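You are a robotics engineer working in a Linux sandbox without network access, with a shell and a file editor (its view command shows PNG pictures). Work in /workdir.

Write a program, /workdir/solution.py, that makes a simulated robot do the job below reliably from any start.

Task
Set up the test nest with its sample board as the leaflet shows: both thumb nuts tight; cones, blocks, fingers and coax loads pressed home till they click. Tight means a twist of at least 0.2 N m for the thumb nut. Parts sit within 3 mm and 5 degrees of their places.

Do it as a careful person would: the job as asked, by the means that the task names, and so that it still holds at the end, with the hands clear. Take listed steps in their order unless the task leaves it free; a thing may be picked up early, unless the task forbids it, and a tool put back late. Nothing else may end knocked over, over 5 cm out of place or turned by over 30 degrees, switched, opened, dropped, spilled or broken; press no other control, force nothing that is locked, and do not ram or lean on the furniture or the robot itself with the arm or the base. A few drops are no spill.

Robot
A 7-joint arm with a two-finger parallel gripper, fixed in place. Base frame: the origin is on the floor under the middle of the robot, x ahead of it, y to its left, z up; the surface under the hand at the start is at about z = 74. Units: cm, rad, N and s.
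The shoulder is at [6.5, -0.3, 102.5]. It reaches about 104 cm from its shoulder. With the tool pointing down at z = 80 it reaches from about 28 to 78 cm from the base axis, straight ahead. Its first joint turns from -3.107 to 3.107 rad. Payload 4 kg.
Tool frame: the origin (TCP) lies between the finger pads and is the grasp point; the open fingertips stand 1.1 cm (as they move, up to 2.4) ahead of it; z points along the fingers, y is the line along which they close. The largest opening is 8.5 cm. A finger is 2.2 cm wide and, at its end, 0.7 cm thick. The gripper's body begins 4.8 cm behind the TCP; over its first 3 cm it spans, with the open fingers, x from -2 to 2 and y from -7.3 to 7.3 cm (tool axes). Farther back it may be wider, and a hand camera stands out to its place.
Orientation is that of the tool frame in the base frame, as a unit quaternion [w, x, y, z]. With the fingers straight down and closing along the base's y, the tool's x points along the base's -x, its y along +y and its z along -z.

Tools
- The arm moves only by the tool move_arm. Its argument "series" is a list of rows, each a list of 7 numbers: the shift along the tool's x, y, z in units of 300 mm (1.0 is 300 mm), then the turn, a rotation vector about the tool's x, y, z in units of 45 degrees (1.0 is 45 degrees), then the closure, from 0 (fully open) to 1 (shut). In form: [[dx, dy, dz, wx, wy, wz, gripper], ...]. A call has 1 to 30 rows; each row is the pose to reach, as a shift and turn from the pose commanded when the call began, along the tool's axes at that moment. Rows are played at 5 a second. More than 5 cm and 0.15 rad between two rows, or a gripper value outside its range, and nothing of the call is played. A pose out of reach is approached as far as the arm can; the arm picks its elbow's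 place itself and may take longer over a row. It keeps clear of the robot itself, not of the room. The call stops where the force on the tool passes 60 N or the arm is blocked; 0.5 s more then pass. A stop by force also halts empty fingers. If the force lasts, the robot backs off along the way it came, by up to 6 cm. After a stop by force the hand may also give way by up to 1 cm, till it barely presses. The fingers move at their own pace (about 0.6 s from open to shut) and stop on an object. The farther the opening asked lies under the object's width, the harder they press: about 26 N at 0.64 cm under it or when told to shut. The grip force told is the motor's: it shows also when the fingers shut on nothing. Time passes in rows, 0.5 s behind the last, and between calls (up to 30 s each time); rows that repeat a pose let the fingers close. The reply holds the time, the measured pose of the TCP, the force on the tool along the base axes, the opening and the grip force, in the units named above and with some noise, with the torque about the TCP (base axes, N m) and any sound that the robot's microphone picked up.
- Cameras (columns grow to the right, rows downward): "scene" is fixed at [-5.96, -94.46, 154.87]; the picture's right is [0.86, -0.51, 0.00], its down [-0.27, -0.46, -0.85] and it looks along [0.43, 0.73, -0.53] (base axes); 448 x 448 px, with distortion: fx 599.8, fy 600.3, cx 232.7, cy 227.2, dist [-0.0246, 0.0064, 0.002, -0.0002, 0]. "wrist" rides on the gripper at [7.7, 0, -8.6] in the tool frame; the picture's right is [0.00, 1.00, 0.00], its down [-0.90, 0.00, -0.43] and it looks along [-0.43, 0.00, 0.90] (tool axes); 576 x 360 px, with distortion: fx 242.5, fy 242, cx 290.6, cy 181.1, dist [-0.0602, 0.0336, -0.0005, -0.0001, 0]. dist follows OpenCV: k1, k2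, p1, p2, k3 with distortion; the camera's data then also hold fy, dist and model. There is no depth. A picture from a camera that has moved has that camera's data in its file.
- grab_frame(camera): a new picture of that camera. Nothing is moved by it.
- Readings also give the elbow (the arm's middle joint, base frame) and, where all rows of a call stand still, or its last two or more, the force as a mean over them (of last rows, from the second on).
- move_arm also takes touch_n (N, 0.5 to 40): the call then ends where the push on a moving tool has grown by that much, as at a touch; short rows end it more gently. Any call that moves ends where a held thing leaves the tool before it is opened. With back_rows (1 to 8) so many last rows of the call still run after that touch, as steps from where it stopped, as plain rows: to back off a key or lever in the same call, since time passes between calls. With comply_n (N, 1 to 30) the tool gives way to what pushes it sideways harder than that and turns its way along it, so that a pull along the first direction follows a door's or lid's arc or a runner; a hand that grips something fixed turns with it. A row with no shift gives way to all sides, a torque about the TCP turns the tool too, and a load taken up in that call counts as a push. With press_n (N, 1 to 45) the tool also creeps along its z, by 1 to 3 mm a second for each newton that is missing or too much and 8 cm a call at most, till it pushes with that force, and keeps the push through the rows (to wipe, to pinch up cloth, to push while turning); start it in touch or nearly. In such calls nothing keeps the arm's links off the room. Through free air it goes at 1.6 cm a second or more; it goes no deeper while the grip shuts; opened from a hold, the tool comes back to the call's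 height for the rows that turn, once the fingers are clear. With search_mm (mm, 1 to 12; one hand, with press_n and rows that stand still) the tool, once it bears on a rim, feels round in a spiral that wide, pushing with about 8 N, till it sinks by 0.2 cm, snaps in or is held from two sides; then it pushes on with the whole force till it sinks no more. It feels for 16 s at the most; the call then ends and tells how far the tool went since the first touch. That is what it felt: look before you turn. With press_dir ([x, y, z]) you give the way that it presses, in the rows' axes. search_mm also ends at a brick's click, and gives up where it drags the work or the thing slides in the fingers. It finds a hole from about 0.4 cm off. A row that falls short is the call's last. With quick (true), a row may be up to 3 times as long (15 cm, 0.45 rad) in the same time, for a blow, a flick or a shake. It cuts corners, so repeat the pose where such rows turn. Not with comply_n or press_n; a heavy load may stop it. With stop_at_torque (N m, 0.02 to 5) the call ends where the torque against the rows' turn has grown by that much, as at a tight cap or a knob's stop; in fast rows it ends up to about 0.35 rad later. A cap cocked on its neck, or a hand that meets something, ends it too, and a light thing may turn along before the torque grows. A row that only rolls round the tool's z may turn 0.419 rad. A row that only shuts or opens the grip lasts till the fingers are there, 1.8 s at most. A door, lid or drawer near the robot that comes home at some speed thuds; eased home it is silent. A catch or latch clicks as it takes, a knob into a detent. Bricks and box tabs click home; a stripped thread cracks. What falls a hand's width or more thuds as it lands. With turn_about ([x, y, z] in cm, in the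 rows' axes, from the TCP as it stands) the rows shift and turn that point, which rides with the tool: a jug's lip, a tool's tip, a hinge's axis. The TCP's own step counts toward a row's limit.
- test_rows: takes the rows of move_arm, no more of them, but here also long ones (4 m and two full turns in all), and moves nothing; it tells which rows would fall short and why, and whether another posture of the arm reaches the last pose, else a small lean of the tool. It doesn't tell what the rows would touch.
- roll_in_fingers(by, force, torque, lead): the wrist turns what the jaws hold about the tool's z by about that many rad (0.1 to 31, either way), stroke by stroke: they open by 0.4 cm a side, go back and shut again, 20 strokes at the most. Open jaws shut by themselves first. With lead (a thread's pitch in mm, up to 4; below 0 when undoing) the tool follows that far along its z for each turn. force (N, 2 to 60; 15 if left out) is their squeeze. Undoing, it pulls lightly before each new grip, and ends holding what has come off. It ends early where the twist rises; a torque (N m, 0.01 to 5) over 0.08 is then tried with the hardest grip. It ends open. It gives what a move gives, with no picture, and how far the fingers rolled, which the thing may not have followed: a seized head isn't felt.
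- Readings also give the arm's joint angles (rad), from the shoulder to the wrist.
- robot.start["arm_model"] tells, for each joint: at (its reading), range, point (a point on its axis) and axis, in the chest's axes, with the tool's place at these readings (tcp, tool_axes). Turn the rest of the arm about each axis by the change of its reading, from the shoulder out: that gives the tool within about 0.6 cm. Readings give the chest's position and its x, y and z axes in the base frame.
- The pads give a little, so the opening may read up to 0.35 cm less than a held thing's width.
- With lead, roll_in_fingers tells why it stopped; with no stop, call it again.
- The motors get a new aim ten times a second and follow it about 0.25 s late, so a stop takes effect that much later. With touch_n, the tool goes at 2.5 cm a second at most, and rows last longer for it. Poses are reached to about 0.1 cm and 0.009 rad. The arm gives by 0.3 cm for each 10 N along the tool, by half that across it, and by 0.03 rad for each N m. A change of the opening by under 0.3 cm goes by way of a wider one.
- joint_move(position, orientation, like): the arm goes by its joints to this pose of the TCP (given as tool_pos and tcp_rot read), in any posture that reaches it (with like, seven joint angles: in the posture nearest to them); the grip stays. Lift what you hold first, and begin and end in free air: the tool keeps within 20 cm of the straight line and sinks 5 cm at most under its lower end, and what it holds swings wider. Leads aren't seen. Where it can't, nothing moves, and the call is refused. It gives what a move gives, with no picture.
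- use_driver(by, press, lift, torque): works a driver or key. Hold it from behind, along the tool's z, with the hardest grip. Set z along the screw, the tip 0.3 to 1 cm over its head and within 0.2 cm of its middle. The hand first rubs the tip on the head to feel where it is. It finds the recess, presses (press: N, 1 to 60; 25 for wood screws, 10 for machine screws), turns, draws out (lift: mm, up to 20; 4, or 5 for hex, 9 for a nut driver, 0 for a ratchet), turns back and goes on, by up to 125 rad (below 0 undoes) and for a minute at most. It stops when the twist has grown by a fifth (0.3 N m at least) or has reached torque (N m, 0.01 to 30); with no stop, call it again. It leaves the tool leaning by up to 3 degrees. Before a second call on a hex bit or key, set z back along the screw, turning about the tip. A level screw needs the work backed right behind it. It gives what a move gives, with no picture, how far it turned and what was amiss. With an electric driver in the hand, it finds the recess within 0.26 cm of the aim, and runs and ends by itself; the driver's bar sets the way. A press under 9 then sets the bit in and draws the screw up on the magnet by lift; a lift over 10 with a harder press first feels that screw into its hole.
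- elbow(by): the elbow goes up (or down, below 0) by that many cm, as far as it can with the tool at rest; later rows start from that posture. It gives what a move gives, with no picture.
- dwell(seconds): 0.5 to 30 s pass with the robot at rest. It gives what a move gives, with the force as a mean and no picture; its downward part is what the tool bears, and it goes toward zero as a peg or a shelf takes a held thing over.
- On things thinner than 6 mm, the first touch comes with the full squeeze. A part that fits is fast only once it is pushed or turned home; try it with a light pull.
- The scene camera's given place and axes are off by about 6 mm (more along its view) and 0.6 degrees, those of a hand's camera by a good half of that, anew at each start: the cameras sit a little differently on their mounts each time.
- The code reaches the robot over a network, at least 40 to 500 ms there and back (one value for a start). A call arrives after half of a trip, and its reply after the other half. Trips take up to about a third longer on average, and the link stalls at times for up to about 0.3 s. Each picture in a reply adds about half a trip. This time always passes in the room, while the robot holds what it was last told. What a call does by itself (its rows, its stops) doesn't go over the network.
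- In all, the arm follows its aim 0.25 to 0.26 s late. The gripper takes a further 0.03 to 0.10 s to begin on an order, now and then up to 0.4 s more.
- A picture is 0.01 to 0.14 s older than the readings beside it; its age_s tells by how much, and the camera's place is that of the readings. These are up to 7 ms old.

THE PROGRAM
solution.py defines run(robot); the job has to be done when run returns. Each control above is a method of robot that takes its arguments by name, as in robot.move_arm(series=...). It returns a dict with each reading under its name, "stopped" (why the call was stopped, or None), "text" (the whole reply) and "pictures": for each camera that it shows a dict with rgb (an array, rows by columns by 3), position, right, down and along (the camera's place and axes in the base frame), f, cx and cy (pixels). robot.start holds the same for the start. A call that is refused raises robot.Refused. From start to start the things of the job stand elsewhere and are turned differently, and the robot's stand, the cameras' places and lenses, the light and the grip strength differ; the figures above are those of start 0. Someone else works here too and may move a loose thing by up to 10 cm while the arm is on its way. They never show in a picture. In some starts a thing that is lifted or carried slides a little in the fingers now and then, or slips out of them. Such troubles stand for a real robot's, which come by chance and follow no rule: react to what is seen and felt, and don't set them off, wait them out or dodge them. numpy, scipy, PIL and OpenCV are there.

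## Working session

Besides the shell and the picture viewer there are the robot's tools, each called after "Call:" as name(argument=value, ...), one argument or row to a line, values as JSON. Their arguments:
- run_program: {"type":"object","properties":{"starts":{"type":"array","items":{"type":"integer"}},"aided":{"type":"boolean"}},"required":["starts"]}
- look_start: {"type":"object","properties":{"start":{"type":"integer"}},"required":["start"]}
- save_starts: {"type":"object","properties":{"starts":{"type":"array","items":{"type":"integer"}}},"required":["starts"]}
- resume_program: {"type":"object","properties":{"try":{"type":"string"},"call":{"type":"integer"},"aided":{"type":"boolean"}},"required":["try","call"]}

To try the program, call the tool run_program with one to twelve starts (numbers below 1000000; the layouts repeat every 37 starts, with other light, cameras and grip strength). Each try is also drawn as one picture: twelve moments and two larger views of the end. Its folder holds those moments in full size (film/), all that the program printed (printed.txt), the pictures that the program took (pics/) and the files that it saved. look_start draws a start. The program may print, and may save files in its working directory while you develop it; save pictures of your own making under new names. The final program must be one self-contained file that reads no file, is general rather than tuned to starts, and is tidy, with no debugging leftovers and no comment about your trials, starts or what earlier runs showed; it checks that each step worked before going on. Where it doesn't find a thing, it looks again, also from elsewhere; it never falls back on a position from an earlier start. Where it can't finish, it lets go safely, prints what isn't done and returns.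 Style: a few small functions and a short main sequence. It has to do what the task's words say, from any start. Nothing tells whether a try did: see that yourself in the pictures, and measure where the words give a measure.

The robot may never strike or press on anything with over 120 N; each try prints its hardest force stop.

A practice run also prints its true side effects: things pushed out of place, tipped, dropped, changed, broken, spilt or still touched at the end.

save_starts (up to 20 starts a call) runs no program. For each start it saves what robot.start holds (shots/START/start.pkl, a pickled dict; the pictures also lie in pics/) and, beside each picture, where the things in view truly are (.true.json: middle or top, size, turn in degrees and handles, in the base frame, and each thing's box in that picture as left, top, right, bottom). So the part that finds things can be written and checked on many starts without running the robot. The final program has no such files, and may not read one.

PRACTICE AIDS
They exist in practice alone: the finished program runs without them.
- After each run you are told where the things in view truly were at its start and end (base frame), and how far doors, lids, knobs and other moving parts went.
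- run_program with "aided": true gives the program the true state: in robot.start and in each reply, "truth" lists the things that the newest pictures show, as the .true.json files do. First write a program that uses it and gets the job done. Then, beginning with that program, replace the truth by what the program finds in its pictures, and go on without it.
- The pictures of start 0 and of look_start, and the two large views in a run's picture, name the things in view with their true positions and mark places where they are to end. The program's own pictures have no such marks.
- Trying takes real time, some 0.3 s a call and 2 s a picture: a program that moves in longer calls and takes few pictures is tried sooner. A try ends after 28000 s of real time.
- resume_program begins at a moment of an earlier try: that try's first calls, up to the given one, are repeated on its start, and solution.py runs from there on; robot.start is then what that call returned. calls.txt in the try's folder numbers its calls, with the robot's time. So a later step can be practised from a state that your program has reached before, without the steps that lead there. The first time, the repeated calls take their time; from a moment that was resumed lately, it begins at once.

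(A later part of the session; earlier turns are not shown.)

Call:
run_program(
  starts=[25,26,27,28,29,30,31,32,33,34,35,36],
)

```text
start 25: the program ran to its end; ended at 1702 s after 665 calls; force stops 0; side effects: none; picture: runs/021_start25/film.png
truly, at the start (base frame, cm): test nest base middle [61.5, 0.0, 79.3], turned -90.0 degrees; sample board middle [47.8, -27.2, 76.0], turned -93.0 degrees; spacer sleeve middle [72.7, 32.0, 76.5], turned -91.0 degrees; spacer sleeve middle [71.4, 20.5, 76.5], turned 140.0 degrees; press plate middle [59.5, -30.5, 76.0], turned -90.0 degrees; guide cone middle [47.0, 38.0, 78.8], turned -90.0 degrees; guide cone middle [47.0, 33.0, 78.8], turned -90.0 degrees; guide cone middle [47.0, 28.0, 78.8], turned -90.0 degrees; guide cone middle [47.0, 23.0, 78.8], turned -90.0 degrees; probe block middle [60.4, 49.4, 75.3], turned -115.0 degrees; probe block middle [41.2, 23.9, 75.3], turned -140.0 degrees; probe block middle [52.0, 9.9, 75.3], turned 25.0 degrees; probe block middle [41.4, 36.2, 75.3], turned -14.0 degrees; thumb nut middle [69.9, -34.7, 74.7], turned -70.0 degrees; thumb nut middle [46.4, -6.9, 74.7], turned 72.0 degrees; push finger middle [60.4, 16.3, 74.7], turned 83.0 degrees
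truly, at the end (base frame, cm): test nest base middle [61.5, 0.0, 79.3], turned -90.0 degrees; sample board middle [61.5, 0.0, 80.7], turned -90.0 degrees; spacer sleeve middle [61.5, -10.5, 79.9], turned -134.0 degrees; press plate middle [61.5, 0.0, 82.8], turned -90.0 degrees; guide cone middle [59.5, 6.4, 78.8], turned -120.0 degrees; guide cone middle [59.5, -6.4, 78.8], turned -120.0 degrees; thumb nut middle [61.5, -10.5, 83.9], turned -80.0 degrees; thumb nut middle [61.5, 10.5, 83.9], turned 56.0 degrees; push finger middle [62.9, -4.4, 82.5], turned 1.0 degrees; push finger middle [62.8, 4.4, 82.5], turned -150.0 degrees; push finger middle [60.2, 4.4, 82.5], turned -135.0 degrees; push finger middle [60.3, -4.4, 82.5], turned -149.0 degrees; coax load middle [56.5, 3.0, 78.9], turned -24.0 degrees; coax load middle [56.5, -3.0, 78.9], turned -131.0 degrees; leaflet middle [89.5, 5.2, 87.3], turned -83.0 degrees
The test nest is set up.
left 0  cpu 228 seeks 2 2 ['MISHAP the arm was stopped on its way (the held thing left the tool; t', 'MISHAP the finger did not go in t=1564.6 [63.07  3.02 87.84] 1.33']

start 26: the program ran to its end; ended at 1636 s after 580 calls; force stops 0; side effects: none; picture: runs/021_start26/film.png
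truly, at the start (base frame, cm): test nest base middle [62.9, 1.5, 79.3], turned -163.0 degrees; sample board middle [43.8, -21.1, 74.8], turned -66.0 degrees; spacer sleeve middle [73.5, 22.7, 76.5], turned 105.0 degrees; spacer sleeve middle [60.8, 23.6, 76.5], turned 14.0 degrees; press plate middle [59.5, -35.5, 76.0], turned -90.0 degrees; guide cone middle [47.0, 33.0, 78.8], turned -90.0 degrees; guide cone middle [47.0, 28.0, 78.8], turned -90.0 degrees; guide cone middle [47.0, 23.0, 78.8], turned -90.0 degrees; guide cone middle [47.0, 18.0, 78.8], turned -90.0 degrees; probe block middle [50.2, 47.3, 75.3], turned -24.0 degrees; probe block middle [40.1, 26.8, 75.3], turned 123.0 degrees; probe block middle [41.7, 6.4, 75.3], turned 137.0 degrees; probe block middle [63.9, 14.3, 75.3], turned 104.0 degrees; thumb nut middle [42.8, -43.4, 74.7], turned -19.0 degrees; thumb nut middle [74.4, -24.1, 74.7], turned -45.0 degrees; push finger middle [49.7, 39.3, 74.7], turned 56.0 degrees
truly, at the end (base frame, cm): test nest base middle [62.9, 1.5, 79.3], turned -164.0 degrees; sample board middle [62.9, 1.5, 80.7], turned -164.0 degrees; spacer sleeve middle [73.0, 4.5, 79.9], turned 92.0 degrees; spacer sleeve middle [52.9, -1.4, 79.9], turned -17.0 degrees; press plate middle [63.0, 1.6, 82.8], turned 16.0 degrees; guide cone middle [57.4, -2.2, 78.8], turned -133.0 degrees; guide cone middle [69.6, 1.4, 78.8], turned -119.0 degrees; thumb nut middle [73.0, 4.5, 83.9], turned -41.0 degrees; thumb nut middle [52.9, -1.4, 83.9], turned -45.0 degrees; push finger middle [67.6, 1.6, 82.5], turned 31.0 degrees; push finger middle [58.4, 1.6, 82.5], turned 16.0 degrees; push finger middle [66.8, 4.1, 82.5], turned 20.0 degrees; push finger middle [59.1, -0.9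, 82.5], turned 172.0 degrees; coax load middle [64.4, 7.2, 78.9], turned 15.0 degrees; coax load middle [58.6, 5.5, 78.9], turned -141.0 degrees; leaflet middle [91.8, 3.4, 87.3], turned -86.0 degrees
The test nest is set up.
left 0  cpu 251 seeks 2 0 []

start 27: the program ran to its end; ended at 2020 s after 739 calls; force stops 0; side effects: none; picture: runs/021_start27/film.png
truly, at the start (base frame, cm): test nest base middle [56.1, 7.1, 79.3], turned -90.0 degrees; sample board middle [43.1, -24.7, 76.1], turned -131.0 degrees; spacer sleeve middle [65.6, 44.4, 76.5], turned -134.0 degrees; spacer sleeve middle [53.2, 24.7, 76.5], turned 179.0 degrees; press plate middle [54.5, -20.5, 76.0], turned -90.0 degrees; guide cone middle [42.0, 48.0, 78.8], turned -90.0 degrees; guide cone middle [42.0, 43.0, 78.8], turned -90.0 degrees; guide cone middle [42.0, 38.0, 78.8], turned -90.0 degrees; guide cone middle [42.0, 33.0, 78.8], turned -90.0 degrees; probe block middle [45.9, 24.4, 75.3], turned -107.0 degrees; probe block middle [67.5, 38.8, 75.3], turned 25.0 degrees; probe block middle [36.1, 28.7, 75.3], turned 178.0 degrees; probe block middle [52.9, 61.6, 75.3], turned 19.0 degrees; thumb nut middle [41.6, 6.3, 74.7], turned 111.0 degrees; thumb nut middle [62.4, -41.8, 74.7], turned 47.0 degrees; push finger middle [54.6, 45.2, 74.7], turned 140.0 degrees
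truly, at the end (base frame, cm): test nest base middle [56.1, 7.1, 79.3], turned -90.0 degrees; sample board middle [56.2, 7.1, 80.7], turned -90.0 degrees; spacer sleeve middle [56.0, -3.4, 79.9], turned 8.0 degrees; spacer sleeve middle [56.2, 17.6, 79.9], turned 164.0 degrees; press plate middle [56.1, 7.2, 82.8], turned -90.0 degrees; guide cone middle [54.1, 0.7, 78.8], turned -135.0 degrees; guide cone middle [54.1, 13.5, 78.8], turned -120.0 degrees; thumb nut middle [56.1, -3.4, 83.9], turned 72.0 degrees; thumb nut middle [56.2, 17.6, 83.9], turned 82.0 degrees; push finger middle [57.5, 11.5, 82.5], turned -166.0 degrees; push finger middle [54.8, 2.8, 82.5], turned -145.0 degrees; push finger middle [57.4, 2.7, 82.5], turned -82.0 degrees; push finger middle [54.9, 11.6, 82.5], turned 180.0 degrees; coax load middle [51.1, 10.2, 78.9], turned 71.0 degrees; coax load middle [51.1, 4.2, 78.9], turned 132.0 degrees; leaflet middle [87.7, 8.8, 87.3], turned -97.0 degrees
The test nest is set up.
left 0  cpu 362 seeks 9 2 ['MISHAP the arm was stopped on its way (stopped in row 7: the held thin', 'MISHAP the arm was stopped on its way (stopped in row 28: the held thi']

start 28: the program ran to its end; ended at 1505 s after 550 calls; force stops 0; side effects: none; picture: runs/021_start28/film.png
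truly, at the start (base frame, cm): test nest base middle [52.9, 8.3, 79.3], turned -89.0 degrees; sample board middle [46.6, -33.3, 75.4], turned -97.0 degrees; spacer sleeve middle [63.0, 43.1, 76.5], turned -58.0 degrees; spacer sleeve middle [68.4, 14.7, 76.5], turned -40.0 degrees; press plate middle [54.5, -20.5, 76.0], turned -90.0 degrees; guide cone middle [42.0, 48.0, 78.8], turned -90.0 degrees; guide cone middle [42.0, 43.0, 78.8], turned -90.0 degrees; guide cone middle [42.0, 38.0, 78.8], turned -90.0 degrees; guide cone middle [42.0, 33.0, 78.8], turned -90.0 degrees; probe block middle [38.7, 24.4, 75.3], turned 153.0 degrees; probe block middle [47.5, 57.0, 75.3], turned 173.0 degrees; probe block middle [47.4, 24.4, 75.3], turned 80.0 degrees; probe block middle [62.9, 48.4, 75.3], turned -47.0 degrees; thumb nut middle [37.8, 13.4, 74.7], turned 161.0 degrees; thumb nut middle [61.7, -17.2, 74.7], turned 113.0 degrees; push finger middle [56.0, 27.8, 74.7], turned -28.0 degrees
truly, at the end (base frame, cm): test nest base middle [52.9, 8.3, 79.3], turned -89.0 degrees; sample board middle [52.9, 8.3, 80.7], turned -89.0 degrees; spacer sleeve middle [52.7, 18.8, 79.9], turned -72.0 degrees; spacer sleeve middle [53.1, -2.2, 79.9], turned -54.0 degrees; press plate middle [52.9, 8.3, 82.8], turned -89.0 degrees; guide cone middle [51.0, 1.9, 78.8], turned -134.0 degrees; guide cone middle [50.8, 14.7, 78.8], turned -119.0 degrees; thumb nut middle [52.7, 18.8, 83.9], turned 147.0 degrees; thumb nut middle [53.1, -2.2, 83.9], turned 88.0 degrees; push finger middle [54.3, 3.9, 82.5], turned -92.0 degrees; push finger middle [51.5, 12.7, 82.5], turned -87.0 degrees; push finger middle [51.7, 3.9, 82.5], turned -26.0 degrees; push finger middle [54.1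, 12.7, 82.5], turned -179.0 degrees; coax load middle [47.9, 11.2, 78.9], turned 92.0 degrees; coax load middle [48.0, 5.2, 78.9], turned 25.0 degrees; leaflet middle [86.3, -1.6, 87.3], turned -84.0 degrees
The test nest is set up.
left 0  cpu 184 seeks 0 0 []

start 29: the program ran to its end; ended at 1517 s after 597 calls; force stops 0; side effects: none; picture: runs/021_start29/film.png
truly, at the start (base frame, cm): test nest base middle [53.7, 5.8, 79.3], turned -4.0 degrees; sample board middle [49.7, -28.9, 76.0], turned 90.0 degrees; spacer sleeve middle [67.0, 36.4, 76.5], turned 87.0 degrees; spacer sleeve middle [43.6, 18.8, 76.5], turned 167.0 degrees; press plate middle [59.5, -25.5, 76.0], turned -90.0 degrees; guide cone middle [47.0, 43.0, 78.8], turned -90.0 degrees; guide cone middle [47.0, 38.0, 78.8], turned -90.0 degrees; guide cone middle [47.0, 33.0, 78.8], turned -90.0 degrees; guide cone middle [47.0, 28.0, 78.8], turned -90.0 degrees; probe block middle [62.9, 43.3, 75.3], turned -20.0 degrees; probe block middle [73.1, 9.5, 75.3], turned 16.0 degrees; probe block middle [66.3, -11.4, 75.3], turned -38.0 degrees; probe block middle [45.2, 55.3, 75.3], turned 110.0 degrees; thumb nut middle [85.2, -33.4, 74.7], turned 92.0 degrees; thumb nut middle [79.8, -40.0, 74.7], turned 55.0 degrees; push finger middle [67.1, 20.4, 74.7], turned 7.0 degrees
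truly, at the end (base frame, cm): test nest base middle [53.7, 5.8, 79.3], turned -3.0 degrees; sample board middle [53.7, 5.8, 80.7], turned -3.0 degrees; spacer sleeve middle [64.2, 5.1, 79.9], turned 67.0 degrees; spacer sleeve middle [43.3, 6.4, 79.9], turned 149.0 degrees; press plate middle [53.7, 5.8, 82.8], turned -4.0 degrees; guide cone middle [47.2, 4.2, 78.8], turned -124.0 degrees; guide cone middle [60.0, 3.4, 78.8], turned -123.0 degrees; probe block middle [52.5, 5.9, 78.7], turned -3.0 degrees; thumb nut middle [43.2, 6.4, 83.9], turned 101.0 degrees; thumb nut middle [64.2, 5.2, 83.9], turned 85.0 degrees; push finger middle [58.2, 6.8, 82.5], turned -150.0 degrees; push finger middle [49.2, 4.8, 82.5], turned -155.0 degrees; push finger middle [49.4, 7.4, 82.5], turned -157.0 degrees; push finger middle [58.0, 4.2, 82.5], turned -134.0 degrees; coax load middle [50.4, 1.0, 78.9], turned -27.0 degrees; coax load middle [56.4, 0.6, 78.9], turned 63.0 degrees
The test nest is set up.
left 0  cpu 243 seeks 2 1 ['MISHAP the load did not go in t=1462.3 [51.1  1.2 81.1] 1.36']

start 30: the program ran to its end; ended at 1527 s after 570 calls; force stops 0; side effects: none; picture: runs/021_start30/film.png
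truly, at the start (base frame, cm): test nest base middle [34.1, -28.3, 79.3], turned -130.0 degrees; sample board middle [11.9, -70.4, 74.6], turned -109.0 degrees; spacer sleeve middle [43.7, -41.2, 76.5], turned -147.0 degrees; spacer sleeve middle [31.0, -14.4, 76.5], turned -47.0 degrees; press plate middle [9.9, -53.0, 76.0], turned -135.0 degrees; guide cone middle [49.5, 4.2, 78.8], turned -135.0 degrees; guide cone middle [46.0, 0.7, 78.8], turned -135.0 degrees; guide cone middle [42.4, -2.8, 78.8], turned -135.0 degrees; guide cone middle [38.9, -6.4, 78.8], turned -135.0 degrees; probe block middle [49.3, -36.5, 75.3], turned -103.0 degrees; probe block middle [59.1, -1.9, 75.3], turned -151.0 degrees; probe block middle [57.9, 10.5, 75.3], turned 127.0 degrees; probe block middle [56.3, -17.7, 75.3], turned -49.0 degrees; thumb nut middle [23.2, -62.9, 74.7], turned 69.0 degrees; thumb nut middle [20.0, -38.2, 74.7], turned 151.0 degrees; push finger middle [54.3, 15.3, 74.7], turned 143.0 degrees
truly, at the end (base frame, cm): test nest base middle [34.1, -28.3, 79.3], turned -130.0 degrees; sample board middle [34.1, -28.3, 80.7], turned -130.0 degrees; spacer sleeve middle [27.4, -36.4, 79.9], turned -73.0 degrees; press plate middle [34.1, -28.4, 82.8], turned -130.0 degrees; guide cone middle [28.5, -32.0, 78.8], turned 171.0 degrees; thumb nut middle [40.8, -20.2, 83.9], turned 97.0 degrees; thumb nut middle [27.4, -36.4, 83.9], turned -162.0 degrees; push finger middle [35.9, -24.2, 82.5], turned 116.0 degrees; push finger middle [32.3, -32.6, 82.5], turned 170.0 degrees; push finger middle [37.9, -25.8, 82.5], turned -129.0 degrees; push finger middle [30.3, -30.9, 82.5], turned -54.0 degrees; coax load middle [32.2, -22.8, 78.9], turned 72.0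 degrees; coax load middle [28.3, -27.5, 78.9], turned -62.0 degrees; leaflet middle [59.8, -49.9, 87.3], turned -127.0 degrees
The test nest is set up.
left 0  cpu 237 seeks 4 0 []

start 31: the program ran to its end; ended at 2050 s after 697 calls; force stops 0; side effects: none; picture: runs/021_start31/film.png
truly, at the start (base frame, cm): test nest base middle [52.2, 2.0, 79.3], turned 177.0 degrees; sample board middle [36.9, -19.9, 76.2], turned -129.0 degrees; spacer sleeve middle [31.3, 35.6, 76.5], turned 81.0 degrees; spacer sleeve middle [58.8, 25.1, 76.5], turned 66.0 degrees; press plate middle [49.5, -25.5, 76.0], turned -90.0 degrees; guide cone middle [37.0, 43.0, 78.8], turned -90.0 degrees; guide cone middle [37.0, 38.0, 78.8], turned -90.0 degrees; guide cone middle [37.0, 33.0, 78.8], turned -90.0 degrees; guide cone middle [37.0, 28.0, 78.8], turned -90.0 degrees; probe block middle [29.7, 22.5, 75.3], turned -21.0 degrees; probe block middle [40.9, 16.6, 75.3], turned -45.0 degrees; probe block middle [72.5, 42.7, 75.3], turned 173.0 degrees; probe block middle [56.0, 43.6, 75.3], turned 90.0 degrees; thumb nut middle [40.0, -40.5, 74.7], turned -59.0 degrees; thumb nut middle [59.7, -19.4, 74.7], turned 143.0 degrees; push finger middle [49.8, 42.0, 74.7], turned -4.0 degrees
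truly, at the end (base frame, cm): test nest base middle [52.2, 2.0, 79.3], turned 177.0 degrees; sample board middle [52.3, 2.0, 80.7], turned 177.0 degrees; spacer sleeve middle [41.8, 2.5, 79.9], turned 72.0 degrees; spacer sleeve middle [62.7, 1.5, 79.9], turned 49.0 degrees; press plate middle [52.3, 2.0, 82.8], turned -3.0 degrees; guide cone middle [58.7, 3.7, 78.8], turned -139.0 degrees; guide cone middle [45.9, 4.3, 78.8], turned -123.0 degrees; thumb nut middle [62.7, 1.5, 83.9], turned -28.0 degrees; thumb nut middle [41.8, 2.5, 83.9], turned 145.0 degrees; push finger middle [48.0, 3.5, 82.5], turned -43.0 degrees; push finger middle [47.8, 0.9, 82.5], turned 162.0 degrees; push finger middle [56.7, 3.1, 82.5], turned -124.0 degrees; push finger middle [56.6, 0.5, 82.5], turned 86.0 degrees; coax load middle [49.5, 7.1, 78.9], turned 67.0 degrees; coax load middle [55.5, 6.9, 79.0], turned 22.0 degrees; leaflet middle [80.4, -5.1, 87.3], turned -96.0 degrees
The test nest is set up.
left 0  cpu 659 seeks 9 1 ['MISHAP the arm was stopped on its way (stopped in row 13: the held thi']

start 32: the program ran to its end; ended at 1150 s after 486 calls; force stops 0; side effects: none; picture: runs/021_start32/film.png
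truly, at the start (base frame, cm): test nest base middle [48.8, 21.5, 79.3], turned -38.0 degrees; sample board middle [36.8, -3.4, 75.9], turned -131.0 degrees; spacer sleeve middle [58.8, 57.6, 76.5], turned 111.0 degrees; spacer sleeve middle [57.3, 43.2, 76.5], turned 114.0 degrees; press plate middle [49.5, -10.5, 76.0], turned -90.0 degrees; guide cone middle [37.0, 58.0, 78.8], turned -90.0 degrees; guide cone middle [37.0, 53.0, 78.8], turned -90.0 degrees; guide cone middle [37.0, 48.0, 78.8], turned -90.0 degrees; guide cone middle [37.0, 43.0, 78.8], turned -90.0 degrees; probe block middle [53.6, 58.2, 75.3], turned 102.0 degrees; probe block middle [65.4, 62.0, 75.3], turned -63.0 degrees; probe block middle [31.4, 47.8, 75.3], turned 99.0 degrees; probe block middle [32.1, 41.8, 75.3], turned -42.0 degrees; thumb nut middle [63.7, -1.0, 74.7], turned -123.0 degrees; thumb nut middle [40.1, -24.5, 74.7], turned 141.0 degrees; push finger middle [74.4, 55.6, 74.7], turned 177.0 degrees
truly, at the end (base frame, cm): test nest base middle [48.8, 21.5, 79.3], turned -38.0 degrees; sample board middle [48.9, 21.5, 80.7], turned -38.0 degrees; spacer sleeve middle [61.5, -23.5, 76.5], turned 84.0 degrees; spacer sleeve middle [40.6, 28.0, 79.9], turned 105.0 degrees; press plate middle [49.5, -10.5, 76.0], turned -90.0 degrees; guide cone middle [52.6, 15.9, 78.8], turned -129.0 degrees; guide cone middle [55.1, 19.1, 78.8], turned -128.0 degrees; guide cone middle [42.6, 23.9, 78.8], turned -113.0 degrees; probe block middle [45.9, 23.8, 78.7], turned 142.0 degrees; probe block middle [47.9, 22.2, 78.7], turned 141.0 degrees; probe block middle [49.8, 20.7, 78.7], turned 141.0 degrees; probe block middle [51.8, 19.1, 78.7], turned -38.0 degrees; thumb nut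 middle [63.7, -1.0, 74.7], turned -123.0 degrees; thumb nut middle [40.1, -24.5, 74.7], turned 141.0 degrees; push finger middle [74.4, 55.6, 74.7], turned 177.0 degrees; push finger middle [51.7, 41.2, 74.7], turned 149.0 degrees
Stopped, since no sleeve is to be seen. Not fitted: sleeve, plate, nut, nut, finger, finger, finger, finger, load, load
left 10 sleeve cpu 519 seeks 10 2 ['MISHAP the arm was stopped on its way (stopped in row 11: the held thi', 'Hopeless no sleeve is to be seen'] Hopeless no sleeve is to be seen

start 33: the program ran to its end; ended at 1655 s after 562 calls; force stops 0; side effects: none; picture: runs/021_start33/film.png
truly, at the start (base frame, cm): test nest base middle [59.2, -5.5, 79.3], turned -90.0 degrees; sample board middle [41.9, -39.5, 76.1], turned -72.0 degrees; spacer sleeve middle [64.7, 14.9, 76.5], turned -45.0 degrees; spacer sleeve middle [55.6, 23.0, 76.5], turned 74.0 degrees; press plate middle [54.5, -35.5, 76.0], turned -90.0 degrees; guide cone middle [42.0, 33.0, 78.8], turned -90.0 degrees; guide cone middle [42.0, 28.0, 78.8], turned -90.0 degrees; guide cone middle [42.0, 23.0, 78.8], turned -90.0 degrees; guide cone middle [42.0, 18.0, 78.8], turned -90.0 degrees; probe block middle [39.8, 7.8, 75.3], turned -34.0 degrees; probe block middle [53.3, 29.4, 75.3], turned 47.0 degrees; probe block middle [49.2, 41.8, 75.3], turned 57.0 degrees; probe block middle [61.3, 32.2, 75.3], turned -176.0 degrees; thumb nut middle [72.8, -1.2, 74.7], turned 164.0 degrees; thumb nut middle [39.8, -23.1, 74.7], turned 116.0 degrees; push finger middle [36.0, 31.9, 74.7], turned -162.0 degrees
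truly, at the end (base frame, cm): test nest base middle [59.2, -5.6, 79.3], turned -90.0 degrees; sample board middle [59.2, -5.6, 80.7], turned -90.0 degrees; spacer sleeve middle [59.1, -16.1, 79.9], turned -77.0 degrees; spacer sleeve middle [59.3, 4.9, 79.9], turned 59.0 degrees; press plate middle [59.2, -5.5, 82.8], turned -90.0 degrees; guide cone middle [57.2, 0.9, 78.8], turned -136.0 degrees; guide cone middle [57.1, -11.9, 78.8], turned -135.0 degrees; thumb nut middle [59.1, -16.1, 83.9], turned 115.0 degrees; thumb nut middle [59.3, 4.9, 83.9], turned 132.0 degrees; push finger middle [57.9, -9.9, 82.5], turned -163.0 degrees; push finger middle [60.5, -1.1, 82.5], turned 0.0 degrees; push finger middle [60.5, -9.9, 82.5], turned -76.0 degrees; push finger middle [57.9, -1.1, 82.5], turned -23.0 degrees; coax load middle [54.2, -8.5, 78.9], turned 110.0 degrees; coax load middle [54.2, -2.5, 78.9], turned -24.0 degrees; leaflet middle [88.6, -6.8, 87.3], turned -84.0 degrees
The test nest is set up.
left 0  cpu 207 seeks 2 1 ['MISHAP the arm was stopped on its way (stopped in row 3: the held thin']

start 34: the program ran to its end; ended at 1549 s after 610 calls; force stops 0; side effects: none; picture: runs/021_start34/film.png
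truly, at the start (base frame, cm): test nest base middle [61.9, 6.3, 79.3], turned 85.0 degrees; sample board middle [50.8, -31.8, 76.1], turned 81.0 degrees; spacer sleeve middle [59.0, 51.3, 76.5], turned 62.0 degrees; spacer sleeve middle [88.2, 26.3, 76.5], turned -102.0 degrees; press plate middle [59.5, -25.5, 76.0], turned -90.0 degrees; guide cone middle [47.0, 43.0, 78.8], turned -90.0 degrees; guide cone middle [47.0, 38.0, 78.8], turned -90.0 degrees; guide cone middle [47.0, 33.0, 78.8], turned -90.0 degrees; guide cone middle [47.0, 28.0, 78.8], turned -90.0 degrees; probe block middle [51.4, 8.9, 75.3], turned -158.0 degrees; probe block middle [60.0, 31.1, 75.3], turned -75.0 degrees; probe block middle [42.8, 12.8, 75.3], turned 59.0 degrees; probe block middle [51.1, 50.1, 75.3], turned 71.0 degrees; thumb nut middle [45.3, 7.0, 74.7], turned -76.0 degrees; thumb nut middle [78.0, -2.6, 74.7], turned 94.0 degrees; push finger middle [77.1, 36.3, 74.7], turned -140.0 degrees
truly, at the end (base frame, cm): test nest base middle [61.9, 6.3, 79.3], turned 85.0 degrees; sample board middle [62.0, 6.3, 80.7], turned 85.0 degrees; spacer sleeve middle [61.0, -4.1, 79.9], turned 13.0 degrees; spacer sleeve middle [62.9, 16.7, 79.9], turned -150.0 degrees; press plate middle [62.0, 6.3, 82.8], turned -95.0 degrees; guide cone middle [60.5, 12.9, 78.8], turned -125.0 degrees; guide cone middle [64.5, 12.5, 78.8], turned -125.0 degrees; guide cone middle [63.3, -0.2, 78.8], turned -125.0 degrees; guide cone middle [59.4, 0.1, 78.8], turned -125.0 degrees; thumb nut middle [61.0, -4.2, 83.9], turned -118.0 degrees; thumb nut middle [62.8, 16.8, 83.9], turned 123.0 degrees; push finger middle [62.9, 1.8, 82.5], turned -155.0 degrees; push finger middle [61.1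, 10.8, 82.5], turned 120.0 degrees; push finger middle [63.7, 10.6, 82.5], turned -170.0 degrees; push finger middle [60.3, 2.1, 82.5], turned -153.0 degrees; coax load middle [67.2, 8.9, 78.9], turned -119.0 degrees
The test nest is set up.
left 0  cpu 208 seeks 2 1 ['MISHAP the nut did not go in t=653.1 [60.99 -4.81 87.32] 2.78']

start 35: the program ran to its end; ended at 1745 s after 599 calls; force stops 0; side effects: none; picture: runs/021_start35/film.png
truly, at the start (base frame, cm): test nest base middle [45.8, -2.5, 79.3], turned -153.0 degrees; sample board middle [36.2, -25.5, 76.2], turned -93.0 degrees; spacer sleeve middle [59.5, 45.6, 76.5], turned -27.0 degrees; spacer sleeve middle [51.7, 35.6, 76.5], turned -148.0 degrees; press plate middle [49.5, -30.5, 76.0], turned -90.0 degrees; guide cone middle [37.0, 38.0, 78.8], turned -90.0 degrees; guide cone middle [37.0, 33.0, 78.8], turned -90.0 degrees; guide cone middle [37.0, 28.0, 78.8], turned -90.0 degrees; guide cone middle [37.0, 23.0, 78.8], turned -90.0 degrees; probe block middle [68.3, 11.0, 75.3], turned 167.0 degrees; probe block middle [45.4, 12.5, 75.3], turned -110.0 degrees; probe block middle [54.5, 23.3, 75.3], turned 98.0 degrees; probe block middle [53.2, 30.0, 75.3], turned 152.0 degrees; thumb nut middle [57.2, -45.9, 74.7], turned 161.0 degrees; thumb nut middle [59.6, -33.9, 74.7], turned -14.0 degrees; push finger middle [60.8, 19.6, 74.7], turned 88.0 degrees
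truly, at the end (base frame, cm): test nest base middle [45.8, -2.5, 79.3], turned -153.0 degrees; sample board middle [45.9, -2.5, 80.7], turned -153.0 degrees; spacer sleeve middle [36.5, -7.3, 79.9], turned -73.0 degrees; press plate middle [45.9, -2.5, 82.8], turned 27.0 degrees; guide cone middle [52.4, -1.4, 78.8], turned -139.0 degrees; guide cone middle [41.0, -7.2, 78.8], turned -137.0 degrees; thumb nut middle [55.2, 2.3, 83.9], turned 174.0 degrees; thumb nut middle [36.5, -7.3, 83.9], turned -20.0 degrees; push finger middle [42.5, -5.6, 82.5], turned -141.0 degrees; push finger middle [50.4, -1.7, 82.5], turned 156.0 degrees; push finger middle [49.2, 0.7, 82.5], turned -112.0 degrees; push finger middle [41.4, -3.3, 82.5], turned -107.0 degrees; coax load middle [46.2, 3.3, 78.9], turned -131.0 degrees; coax load middle [40.9, 0.6, 78.9], turned 140.0 degrees
The test nest is set up.
left 0  cpu 218 seeks 2 5 ['MISHAP the arm was stopped on its way (stopped in row 23: the arm was ', 'MISHAP the arm was stopped on its way (stopped in row 2: the arm was b', 'MISHAP the arm was stopped on its way (the arm was blocked (forearm on']

start 36: the program ran to its end; ended at 1470 s after 544 calls; force stops 0; side effects: none; picture: runs/021_start36/film.png
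truly, at the start (base frame, cm): test nest base middle [47.0, 3.0, 79.3], turned 169.0 degrees; sample board middle [35.6, -21.7, 76.0], turned -135.0 degrees; spacer sleeve middle [42.1, 18.4, 76.5], turned 97.0 degrees; spacer sleeve middle [69.7, 23.6, 76.5], turned 33.0 degrees; press plate middle [49.5, -25.5, 76.0], turned -90.0 degrees; guide cone middle [37.0, 43.0, 78.8], turned -90.0 degrees; guide cone middle [37.0, 38.0, 78.8], turned -90.0 degrees; guide cone middle [37.0, 33.0, 78.8], turned -90.0 degrees; guide cone middle [37.0, 28.0, 78.8], turned -90.0 degrees; probe block middle [51.3, 41.7, 75.3], turned -154.0 degrees; probe block middle [42.5, 54.1, 75.3], turned 177.0 degrees; probe block middle [50.7, 16.3, 75.3], turned 68.0 degrees; probe block middle [59.2, 39.0, 75.3], turned -54.0 degrees; thumb nut middle [48.8, -9.7, 74.7], turned -48.0 degrees; thumb nut middle [77.7, -34.0, 74.7], turned -13.0 degrees; push finger middle [71.3, 37.4, 74.7], turned -39.0 degrees
truly, at the end (base frame, cm): test nest base middle [47.0, 3.0, 79.3], turned 169.0 degrees; sample board middle [47.0, 2.9, 80.7], turned 169.0 degrees; spacer sleeve middle [57.3, 0.9, 79.9], turned 71.0 degrees; spacer sleeve middle [36.7, 4.9, 79.9], turned -39.0 degrees; press plate middle [47.0, 3.0, 82.8], turned -11.0 degrees; guide cone middle [41.1, 6.1, 78.8], turned -131.0 degrees; guide cone middle [53.6, 3.7, 78.8], turned -131.0 degrees; guide cone middle [40.3, 2.2, 78.8], turned -131.0 degrees; guide cone middle [52.9, -0.2, 78.8], turned -131.0 degrees; thumb nut middle [57.3, 1.0, 83.9], turned -56.0 degrees; thumb nut middle [36.6, 4.9, 83.9], turned 2.0 degrees; push finger middle [51.6, 3.4, 82.5], turned 31.0 degrees; push finger middle [42.4, 2.5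, 82.5], turned -154.0 degrees; push finger middle [51.1, 0.8, 82.5], turned 170.0 degrees; push finger middle [42.9, 5.1, 82.5], turned 5.0 degrees; coax load middle [50.9, 7.3, 78.9], turned -159.0 degrees
The test nest is set up.
left 0  cpu 191 seeks 0 0 []
```

```bash
cd /workdir && python3 dev/sum.py 021 | cut -c1-200
```

```text
== start 25
[board direct 0.83 t=457.9]  hold 0.62 2.63 [-0.1 0.05 0.05] [-0.47 -0.56 -0.12] 3.19 [039_hold]
[sleeve direct 0.63 t=495.2]  see sleeve 1 0.42 [ 0.04 -0.02 0. ] 0.00 [045_see]
[plate direct 0.64 t=591.2]  hold 0.73 3.52 [ 0.02 -0. -0.03] [-0.01 0.18 0.28] 5.03 [056_hold]
[nut direct 0.73 t=880.2]  search [-0.18 -0.03 0.75] [ 0.8 -1.7 0.9] 2.72 [went: [-0.22, -0.04, -0.73]', 'it sank and bears again, or is held from two sides; the 
[finger staging 0.69 t=1187.9] MISHAP the arm was stopped on its way (the held thing left the tool; the commanded pose is now the measured one) t=1216.2 [50.96 42.47  [078_mishap]
  seek finger 3 [(0.80, array([48.58, 44.99, 74.69]), 3.57, False)] 177.98 ('TRUE', []) [079_seek]
  seek finger 6 [(0.75, array([48.57, 45.02, 74.69]), -5.00, False)] 182.09 ('TRUE', []) [080_seek]
[finger direct 3.56 t=1512.7]  search [-0.28 0.44 2.74] [-1.4 -1.1 6.9] 1.33 [went: [-0.37, 0.43, -0.25]'] 
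 MISHAP the finger did not go in t=1564.6 [63.07 3.02 87.84] 1.33 [102_mishap]
  hold 0.72 3.27 [-0.17 -0.03 0.09] [ 0.03 5.62 -0.05] 1.33 [104_hold]
== start 26
[yellow block direct t=284.5]  see yellow block 1 0.03 [-0.21 -1.17 0. ] 3.00 [018_see]
  note not there None 
  seek yellow block 3 [(0.85, array([42.96, 40.2 , 75.7 ]), -0.56, True)] 135.77 ('TRUE', []) [019_seek]
  seek yellow block 6 [(0.70, array([43.07, 40.42, 75.06]), 1.0),] 146.21 ('TRUE', []) [020_seek]
[plate direct 0.61 t=637.7]  hold 0.77 6.86 [-0.06 0.05 0.02] [-0.03 -0.15 0.11] 5.00 [053_hold]
[nut staging 0.44 t=899.1]  hold 0.72 2.64 [0.01 0.05 0.16] [0.07 1.22 0.02] 2.58 [061_hold]
[finger direct 3.61 t=1357.8]  hold 0.82 2.51 [-0.18 0.03 0.11] [ 0.04 -1.56 -0.04] 1.32 [083_hold]
  search [-0.16 0.12 0.52] [ 0.5 -1.1 0.5] 1.32 [went: [-0.23, 0.09, -2.25]', 'it sank and bears again, or is held from two sides; the c 
[load direct 1.09 t=1590.7]  search [-0.22 0.24 0.43] [ 1. 0.4 -0.8] 1.34 [went: [-0.28, 0.24, -0.51]', 'it sank and bears again, or is held from two sides; the co 
== start 27
[board direct 1.24 t=461.4] MISHAP the arm was stopped on its way (the held thing left the tool; the commanded pose is now the measured one) t=504.2 [ 48.61 -17.36 [042_mishap]
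  seek board 3 [(0.71, array([ 42.15, -23.78, 75.92]), 0.95, True)] 165.35 ('TRUE', []) [043_seek]
  seek board 6 [(0.72, array([ 42.12, -23.75, 75.79]), 0.95, True)] 203.38 ('TRUE', []) [044_seek]
[sleeve staging 0.44 t=695.1] MISHAP the arm was stopped on its way (the held thing left the tool; the commanded pose is now the measured one) t=721.2 [ 46.81 -42.86 [056_mishap]
  seek sleeve 3 [(0.54, array([ 49.42, -27.37, 75.39]), -1.47, False)] 229.15 ('TRUE', []) [057_seek]
  seek sleeve 6 [(0.43, array([ 49.37, -16.74, 75.09]), -7.69, False)] 245.15 ('TRUE', []) [058_seek]
  seek sleeve 9 [] 275.17 ('TRUE', []) [059_seek]
  seek sleeve 21 [(0.79, array([ 55.03, -40.85, 75.09]), -1.35, False)] 292.39 ('TRUE', []) [060_seek]
  seek sleeve 24 [(0.78, array([ 55.03, -40.87, 75.09]), -1.88, False)] 302.70 ('TRUE', []) [061_seek]
[sleeve direct 2.08 t=982.0]  hold 0.63 2.66 [-0.01 0.06 0.15] [-0.14 -0.94 0.13] 2.03 [068_hold]
[plate direct 0.64 t=1038.9]  hold 0.90 3.83 [ 0.03 0.02 -0.01] [0.12 0.04 0.31] 5.01 [072_hold]
[nut direct 0.73 t=1302.8]  search [-0.23 0.03 0.73] [ 0.6 -0.5 0.3] 2.70 [went: [-0.3, 0.04, -0.72]', 'it sank and bears again, or is held from two sides; the co 
[finger direct 3.28 t=1567.1]  see finger 1 0.26 [-0.13 0.07 0. ] 17.28 [085_see]
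  note not there None 
  seek finger 3 [(0.77, array([ 45.98, -40.08, 74.69]), 5.13, False)] 331.61 ('TRUE', []) [086_seek]
  seek finger 6 [(0.79, array([ 45.97, -40.1 , 74.69]), 1.03, False)] 335.31 ('TRUE', []) [087_seek]
== start 28
[board direct 0.81 t=453.4]  hold 0.59 2.78 [0.02 0.02 0.01] [-0.16 2.51 0.17] 3.21 [039_hold]
[sleeve direct 0.64 t=546.9]  see sleeve 1 0.40 [-0.1 0.05 -0. ] 0.00 [050_see]
[plate direct 0.64 t=589.3]  hold 0.74 3.91 [ 0.01 0.04 -0.05] [-0.03 0.11 0.12] 5.03 [053_hold]
[nut direct 0.73 t=631.2]  search [-0.12 0.06 0.59] [0.6 0.3 1.5] 2.57 [went: [-0.18, 0.05, -0.86]', 'it sank and bears again, or is held from two sides; the com 
== start 29
[board direct 0.96 t=355.2]  hold 0.64 2.78 [-0.13 -0.01 0.08] [-0.38 0.71 0.2 ] 3.17 [036_hold]
[sleeve direct 0.59 t=399.7]  search [-0.11 -0.04 0. ] [-0.2 0.2 0.1] 2.19 [went: [-0.14, -0.08, -5.77]', 'it sank and bears again, or is held from two sides; the c 
[plate direct 0.59 t=475.3]  hold 0.79 3.61 [-0. 0.03 -0.05] [-0.04 0.28 -0.1 ] 5.01 [050_hold]
[finger staging 1.81 t=1159.9]  hold 0.19 1.22 [ 0.03 -0.05 0.01] [ 0.01 -0. -0.03] 4.29 [082_hold]
[finger direct 3.50 t=1219.3]  see finger 1 0.32 [ 0.09 -0.01 -0. ] 0.34 [083_see]
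  note not there None 
  seek finger 3 [(0.74, array([65.59, 22.14, 74.69]), 5.41, False)] 217.27 ('TRUE', []) [084_seek]
  seek finger 6 [(0.72, array([65.6 , 22.13, 74.69]), 3.03, False)] 221.89 ('TRUE', []) [085_seek]
[load direct 1.09 t=1413.8]  search [0.62 0.02 0.9 ] [-0.3 4.2 7.6] 1.36 [went: [0.59, 0.06, -0.04]'] 
 MISHAP the load did not go in t=1462.3 [51.1 1.2 81.1] 1.36 [101_mishap]
[load direct 1.09 t=1477.2]  search [-0.07 0. 0.41] [ 0.2 -0.5 0.4] 1.37 [went: [-0.17, -0.02, -0.51]', 'it sank and bears again, or is held from two sides; the co 
== start 30
[yellow block direct t=272.6]  see yellow block 1 0.02 [-0.59 0.13 0. ] 1.14 [018_see]
  note not there None 
  seek yellow block 3 [(0.72, array([ 43.34, -37.79, 75.06]), 0.99, False)] 131.79 ('TRUE', []) [019_seek]
  seek yellow block 6 [(0.70, array([ 43.32, -37.79, 75.06]), 0.99, False)] 150.38 ('TRUE', []) [020_seek]
[plate direct 0.64 t=589.5]  hold 0.86 3.01 [-0.03 0.03 -0.04] [ 0.01 -0.22 0.08] 5.02 [053_hold]
[nut direct 0.77 t=842.6]  hold 0.79 2.73 [-0.13 0.01 0.03] [ 0.03 1.29 -0. ] 2.56 [061_hold]
[finger direct 3.54 t=1333.6]  see finger 1 0.30 [ 0.12 -0.13 -0. ] 13.29 [084_see]
  note not there None 
  seek finger 3 [(0.80, array([ 56.76, -16.9 , 74.69]), -8.20, False)] 213.72 ('TRUE', []) [085_seek]
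  seek finger 6 [(0.76, array([ 56.77, -16.89, 74.69]), 9.22, False)] 222.66 ('TRUE', []) [086_seek]
== start 31
[blue block staging t=341.8]  hold 0.96 2.86 [ 0.06 -0. 0.06] [ 0.09 -1.73 -0.11] 2.80 [028_hold]
[sleeve direct 0.61 t=531.4] MISHAP the arm was stopped on its way (the held thing left the tool; the commanded pose is now the measured one) t=554.4 [41.65 2.24 91 [048_mishap]
  seek sleeve 3 [(0.60, array([ 44.44, -19.03, 75.09]), 2.48, False)] 162.71 ('TRUE', []) [049_seek]
  seek sleeve 6 [(0.48, array([37.76, 24.95, 75.09]), -3.19, False)] 199.30 ('TRUE', []) [050_seek]
  seek sleeve 9 [(0.40, array([ 44.42, -18.71, 75.39]), -1.84, False)] 235.13 ('TRUE', []) [051_seek]
  seek sleeve 25 [(0.51, array([ 44.42, -18.73, 75.09]), -4.48, False)] 299.52 ('TRUE', []) [052_seek]
[sleeve staging 2.69 t=787.2]  see sleeve 1 0.44 [-0.06 0.1 0. ] 0.15 [054_see]
  note not lifted the force on the tool changed by as much as was asked; the commanded pose now lies on the row's line, as far along as  
[sleeve staging 1.96 t=836.9]  see sleeve 3 0.19 [-0.29 0.65 -0.53] 2.15 [055_see]
  note not there None 
  seek sleeve 3 [] 573.36 ('TRUE', []) [056_seek]
  seek sleeve 16 [(0.73, array([42.02, 14.29, 76.5 ]), 1.0),] 592.74 ('TRUE', []) [057_seek]
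  seek sleeve 19 [(0.65, array([42.04, 14.29, 76.5 ]), 1.0),] 612.95 ('TRUE', []) [058_seek]
[sleeve direct 0.59 t=1010.5]  search [-0.1 0.03 -0.01] [-0.1 1.1 0.8] 2.12 [went: [-0.17, 0.07, -5.76]', 'it sank and bears again, or is held from two sides; the co 
[finger staging 0.90 t=1700.8]  hold 0.71 3.09 [-0.06 0.05 0.28] [ 0.18 0.01 -0.19] 4.29 [089_hold]
[finger direct 3.25 t=1823.1]  see finger 1 0.28 [-0.5 -0.33 -0. ] 15.51 [097_see]
  note not there None 
  seek finger 3 [(0.81, array([55.67, 18.77, 74.69]), 7.16, False)] 647.36 ('TRUE', []) [098_seek]
  seek finger 6 [(0.79, array([55.68, 18.77, 74.69]), 8.82, False)] 651.52 ('TRUE', []) [099_seek]
[load direct 1.09 t=1951.1]  search [0.05 0.18 0.09] [ 0.7 0.9 -1.4] 1.36 [went: [0.0, 0.23, -0.81]', 'heard: snap', 'it sank and bears again, or is held from two  
[load direct 1.11 t=2002.8]  search [0.06 0.01 0.38] [ 0.7 -0.6 0.4] 1.38 [went: [0.01, 0.07, -0.52]', 'it sank and bears again, or is held from two sides; the com 
== start 32
[yellow block staging t=260.9]  hold 0.92 2.91 [0.01 0.02 0.18] [-0.06 -0.34 0.05] 1.79 [020_hold]
[sleeve direct 0.61 t=573.3] MISHAP the arm was stopped on its way (the held thing left the tool; the commanded pose is now the measured one) t=590.7 [63.23 -7.35 9 [054_mishap]
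  seek sleeve 3 [(0.56, array([53.27, -5.44, 75.09]), -1.87, False)] 174.96 ('TRUE', []) [055_seek]
  seek sleeve 6 [(0.53, array([80.64, 16.19, 75.09]), -2.83, False)] 193.43 ('TRUE', []) [056_seek]
  seek sleeve 8 [(0.43, array([27.87, -3.02, 75.09]), 4.28, False)] 214.65 ('TRUE', []) [057_seek]
  seek sleeve 24 [] 258.59 ('TRUE', []) [058_seek]
  seek sleeve 39 [] 310.21 ('TRUE', []) [059_seek]
  seek sleeve 13 [(0.44, array([36.09, -9.36, 75.09]), 4.04, False)] 345.07 ('TRUE', []) [060_seek]
  seek sleeve 16 [(0.43, array([76.33, 7.76, 75.09]), -8.16, False)] 386.16 ('TRUE', []) [061_seek]
  seek sleeve 19 [] 430.52 ('TRUE', []) [062_seek]
  seek sleeve 34 [(0.40, array([76.61, 16.55, 75.09]), 8.25, False)] 478.42 ('TRUE', []) [063_seek]
  seek sleeve 37 [] 518.53 ('TRUE', []) [064_seek]
== start 33
[board direct 0.93 t=480.2]  hold 0.64 8.59 [-0.02 0.06 0.31] [-0.02 -3.87 -0.12] 3.20 [036_hold]
[sleeve direct 0.63 t=580.5]  see sleeve 1 0.42 [ 0.04 -0.04 -0. ] 0.01 [047_see]
[plate direct 0.64 t=625.9] MISHAP the arm was stopped on its way (the held thing left the tool; the commanded pose is now the measured one) t=646.6 [ 54.4 -35.56  [050_mishap]
  seek plate 3 [(0.85, array([ 55.1 , -35.59, 76. ]), 1.0),] 152.31 ('TRUE', []) [051_seek]
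  seek plate 6 [(0.87, array([ 55.07, -35.59, 76. ]), 1.0),] 157.08 ('TRUE', []) [052_seek]
[plate direct 0.64 t=703.0]  hold 0.90 5.44 [-0.03 0.07 -0.01] [ 0. -0.19 0.1 ] 5.02 [055_hold]
[finger direct 3.70 t=1508.0]  hold 0.80 3.08 [0.06 0.04 0.12] [ 0.03 -1.89 -0.02] 1.34 [086_hold]
== start 34
[plate direct 0.64 t=573.8]  hold 0.76 3.74 [-0.02 0.04 0.01] [ 0.02 -0.19 0.13] 4.99 [056_hold]
[nut direct 0.73 t=606.5]  search [-0.16 -0.6 1.46] [ 3.7 -1.8 7.8] 2.78 [went: [-0.18, -0.58, 0.0]'] 
 MISHAP the nut did not go in t=653.1 [60.99 -4.81 87.32] 2.78 [062_mishap]
[finger direct 3.52 t=1162.7]  see finger 1 0.26 [-0.28 0.1 -0. ] 17.14 [076_see]
  note not there None 
  seek finger 3 [(0.78, array([ 48.87, -43.09, 74.69]), -7.91, False)] 170.32 ('TRUE', []) [077_seek]
  seek finger 6 [(0.77, array([ 48.86, -43.12, 74.69]), -2.19, False)] 174.17 ('TRUE', []) [078_seek]
== start 35
[sleeve direct 0.59 t=472.9]  see sleeve 1 0.44 [ 0.02 -0.03 0. ] 0.00 [042_see]
[plate direct 0.63 t=557.6]  hold 0.77 2.71 [ 0.02 -0. -0.06] [-0.03 -0.1 0.22] 5.01 [050_hold]
[finger direct 3.40 t=1124.0] MISHAP the arm was stopped on its way (the arm was blocked (forearm on something outside); the commanded pose is now the measured one)  [060_mishap]
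[finger direct 4.40 t=1136.2] MISHAP the arm was stopped on its way (the arm was blocked (forearm on something outside); the commanded pose is now the measured one)  [061_mishap]
[finger direct 3.27 t=1245.0] MISHAP the arm was stopped on its way (the arm was blocked (forearm on something outside); the commanded pose is now the measured one)  [069_mishap]
[finger direct 4.27 t=1260.6] MISHAP the arm was stopped on its way (the arm was blocked (forearm on something outside); the commanded pose is now the measured one)  [070_mishap]
[finger staging 0.41 t=1267.2] MISHAP the arm was stopped on its way (the arm was blocked (forearm on something outside); the commanded pose is now the measured one)  [071_mishap]
[finger direct 3.48 t=1319.0]  hold 0.66 2.58 [ 0.09 0.1 -0.15] [-0.15 5.32 0.22] 1.35 [078_hold]
[finger staging 0.95 t=1497.8]  see finger 1 0.05 [-0.17 0.05 0. ] 2.09 [087_see]
  note not there None 
  seek finger 3 [(0.71, array([32.05, 13.8 , 74.69]), -3.86, False)] 193.20 ('TRUE', []) [088_seek]
  seek finger 6 [(0.68, array([32.06, 13.81, 74.69]), 8.20, False)] 199.30 ('TRUE', []) [089_seek]
== start 36
[red block direct t=311.2]  hold 0.96 2.51 [-0.17 -0. 0.04] [-0.04 -1.43 0.06] 2.80 [024_hold]
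```

```bash
cd /workdir && grep -n "blocked" runs/021_start35/trace.txt | cut -c1-700; grep -n "MISHAP" -B6 -A3 runs/021_start35/log.txt | cut -c1-250
```

```text
260:time: 1134.0 | tool_pos: [41.78, 49.97, 90.49] | tcp_rot: [0.136, 0.826, -0.263, 0.48] | wrist_force: [0.1, 0.1, 0.2] | moment: [0.04, 0.06, 0.0] | grip_width: 4.49 | gripper_force: 0.0 | joint angles: [1.335, 1.136, -0.075, 0.906, 0.993, 1.655, -2.213] | the forearm leant on something, up to 75 N | hardest press of base, trunk or arm so far: 74 N | stops so far: 1 | stopped in row 23: the arm was blocked (forearm on something outside); the commanded pose is now the measured one
263:time: 1141.2 | tool_pos: [39.81, 49.72, 91.81] | tcp_rot: [0.145, 0.825, -0.261, 0.48] | wrist_force: [0.1, -0.3, -0.1] | moment: [0.01, 0.04, 0.03] | grip_width: 4.49 | gripper_force: 0.1 | joint angles: [1.363, 1.114, -0.072, 0.918, 0.974, 1.693, -2.208] | the forearm leant on something, up to 72 N | hardest press of base, trunk or arm so far: 74 N | stops so far: 2 | stopped in row 2: the arm was blocked (forearm on something outside); the commanded pose is now the measured one
264:time: 1144.5 | tool_pos: [38.16, 49.3, 93.03] | tcp_rot: [0.151, 0.824, -0.261, 0.48] | wrist_force: [-0.1, 0.9, 0.6] | moment: [0.01, 0.07, -0.01] | grip_width: 4.49 | gripper_force: 0.0 | joint angles: [1.388, 1.091, -0.068, 0.93, 0.956, 1.726, -2.208] | the forearm leant on something, up to 69 N | hardest press of base, trunk or arm so far: 74 N | stops so far: 3 | stopped in row 4: the arm was blocked (forearm on something outside); the commanded pose is now the measured one
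304:time: 1258.4 | tool_pos: [40.96, 50.07, 90.11] | tcp_rot: [0.143, 0.83, -0.247, 0.479] | wrist_force: [0.3, -0.3, 0.3] | moment: [-0.01, 0.03, -0.01] | grip_width: 4.49 | gripper_force: 0.0 | joint angles: [1.375, 1.136, -0.005, 0.92, 0.937, 1.628, -2.178] | the forearm leant on something, up to 81 N | hardest press of base, trunk or arm so far: 80 N | stops so far: 4 | stopped: the arm was blocked (forearm on something outside); the commanded pose is now the measured one
307:time: 1265.0 | tool_pos: [39.2, 49.7, 91.37] | tcp_rot: [0.15, 0.829, -0.248, 0.479] | wrist_force: [0.0, 1.6, 0.2] | moment: [-0.02, -0.01, -0.03] | grip_width: 4.49 | gripper_force: 0.0 | joint angles: [1.401, 1.112, -0.002, 0.935, 0.92, 1.663, -2.18] | the forearm leant on something, up to 68 N | hardest press of base, trunk or arm so far: 80 N | stops so far: 5 | stopped in row 2: the arm was blocked (forearm on something outside); the commanded pose is now the measured one
310:time: 1274.4 | tool_pos: [36.93, 50.8, 92.12] | tcp_rot: [0.156, 0.836, -0.243, 0.466] | wrist_force: [1.1, -0.6, 0.1] | moment: [0.04, -0.01, 0.0] | grip_width: 4.49 | gripper_force: 0.1 | joint angles: [1.426, 1.117, -0.012, 0.871, 0.892, 1.717, -2.136] | the forearm leant on something, up to 47 N | hardest press of base, trunk or arm so far: 80 N | stops so far: 6 | stopped in row 2: the arm was blocked (forearm on something outside); the commanded pose is now the measured one
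169-  bear [ 0.06 -0.01  0.77] [ 1.6 -1.3  4. ] 2.57 []
170-  roll [-0.06  0.06  0.42] [-0.1  1.2 -0.5] 3.90 ['fingers rolled: 16.755', 'strokes: 6']
171-  roll [-0.04  0.01  0.16] [-0.4  1.1  0.7] 3.90 ['fingers rolled: 15.708', 'strokes: 6']
172-  roll [-0.    0.02  0.16] [0.7 0.4 0.7] 3.96 ['fingers rolled: 5.847', 'strokes: 4', 'stopped: the twist at the wrist rose to the torque asked for']
173-  top [ 0.01  0.04 -0.01] [-1.5 -0.2  5.9] True
174-finger direct 3.40 0.51 pitch 30.00 t=1124.0 140.66
175:MISHAP the arm was stopped on its way (stopped in row 23: the arm was blocked (forearm on something outside); the commanded pose is now the measured one) t=1134.0 [41.78 49.97 90.49] 4.49
176-  [060_mishap]
177-finger direct 4.40 0.51 pitch 30.00 t=1136.2 142.69
178:MISHAP the arm was stopped on its way (stopped in row 2: the arm was blocked (forearm on something outside); the commanded pose is now the measured one) t=1141.2 [39.81 49.72 91.81] 4.49
179-  [061_mishap]
180-finger staging 0.53 0.00 up -0.00 0.00 t=1144.5 150.48
181-  see finger 1 0.78 [ 0.06  0.   -0.  ] 0.19
--
196-  [067_see]
197-  hold 0.69 1.74 [0.01 0.04 0.07] [-0.09  3.75  0.12] 1.31
198-  [068_hold]
199-  bear [-0.04  0.    0.58] [-0.4  0.4  4.5] 1.31 ['hardest press of base, trunk or arm so far: 74 N', 'stops so far: 3']
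200-  top [-0.01 -0.01  0.03] [-0.6  0.9  2.9] True
201-finger direct 3.27 0.51 pitch 30.00 t=1245.0 158.43
202:MISHAP the arm was stopped on its way (the arm was blocked (forearm on something outside); the commanded pose is now the measured one) t=1258.4 [40.96 50.07 90.11] 4.49
203-  [069_mishap]
204-finger direct 4.27 0.51 pitch 30.00 t=1260.6 159.86
205:MISHAP the arm was stopped on its way (stopped in row 2: the arm was blocked (forearm on something outside); the commanded pose is now the measured one) t=1265.0 [39.2  49.7  91.37] 4.49
206-  [070_mishap]
207-finger staging 0.41 0.00 up -0.00 0.00 t=1267.2 164.60
208:MISHAP the arm was stopped on its way (stopped in row 2: the arm was blocked (forearm on something outside); the commanded pose is now the measured one) t=1274.4 [36.93 50.8  92.12] 4.49
209-  [071_mishap]
210-finger staging 0.42 0.00 up -0.00 0.00 t=1276.0 171.17
211-  see finger 1 0.81 [-0.03 -0.04 -0.  ] 0.55
```

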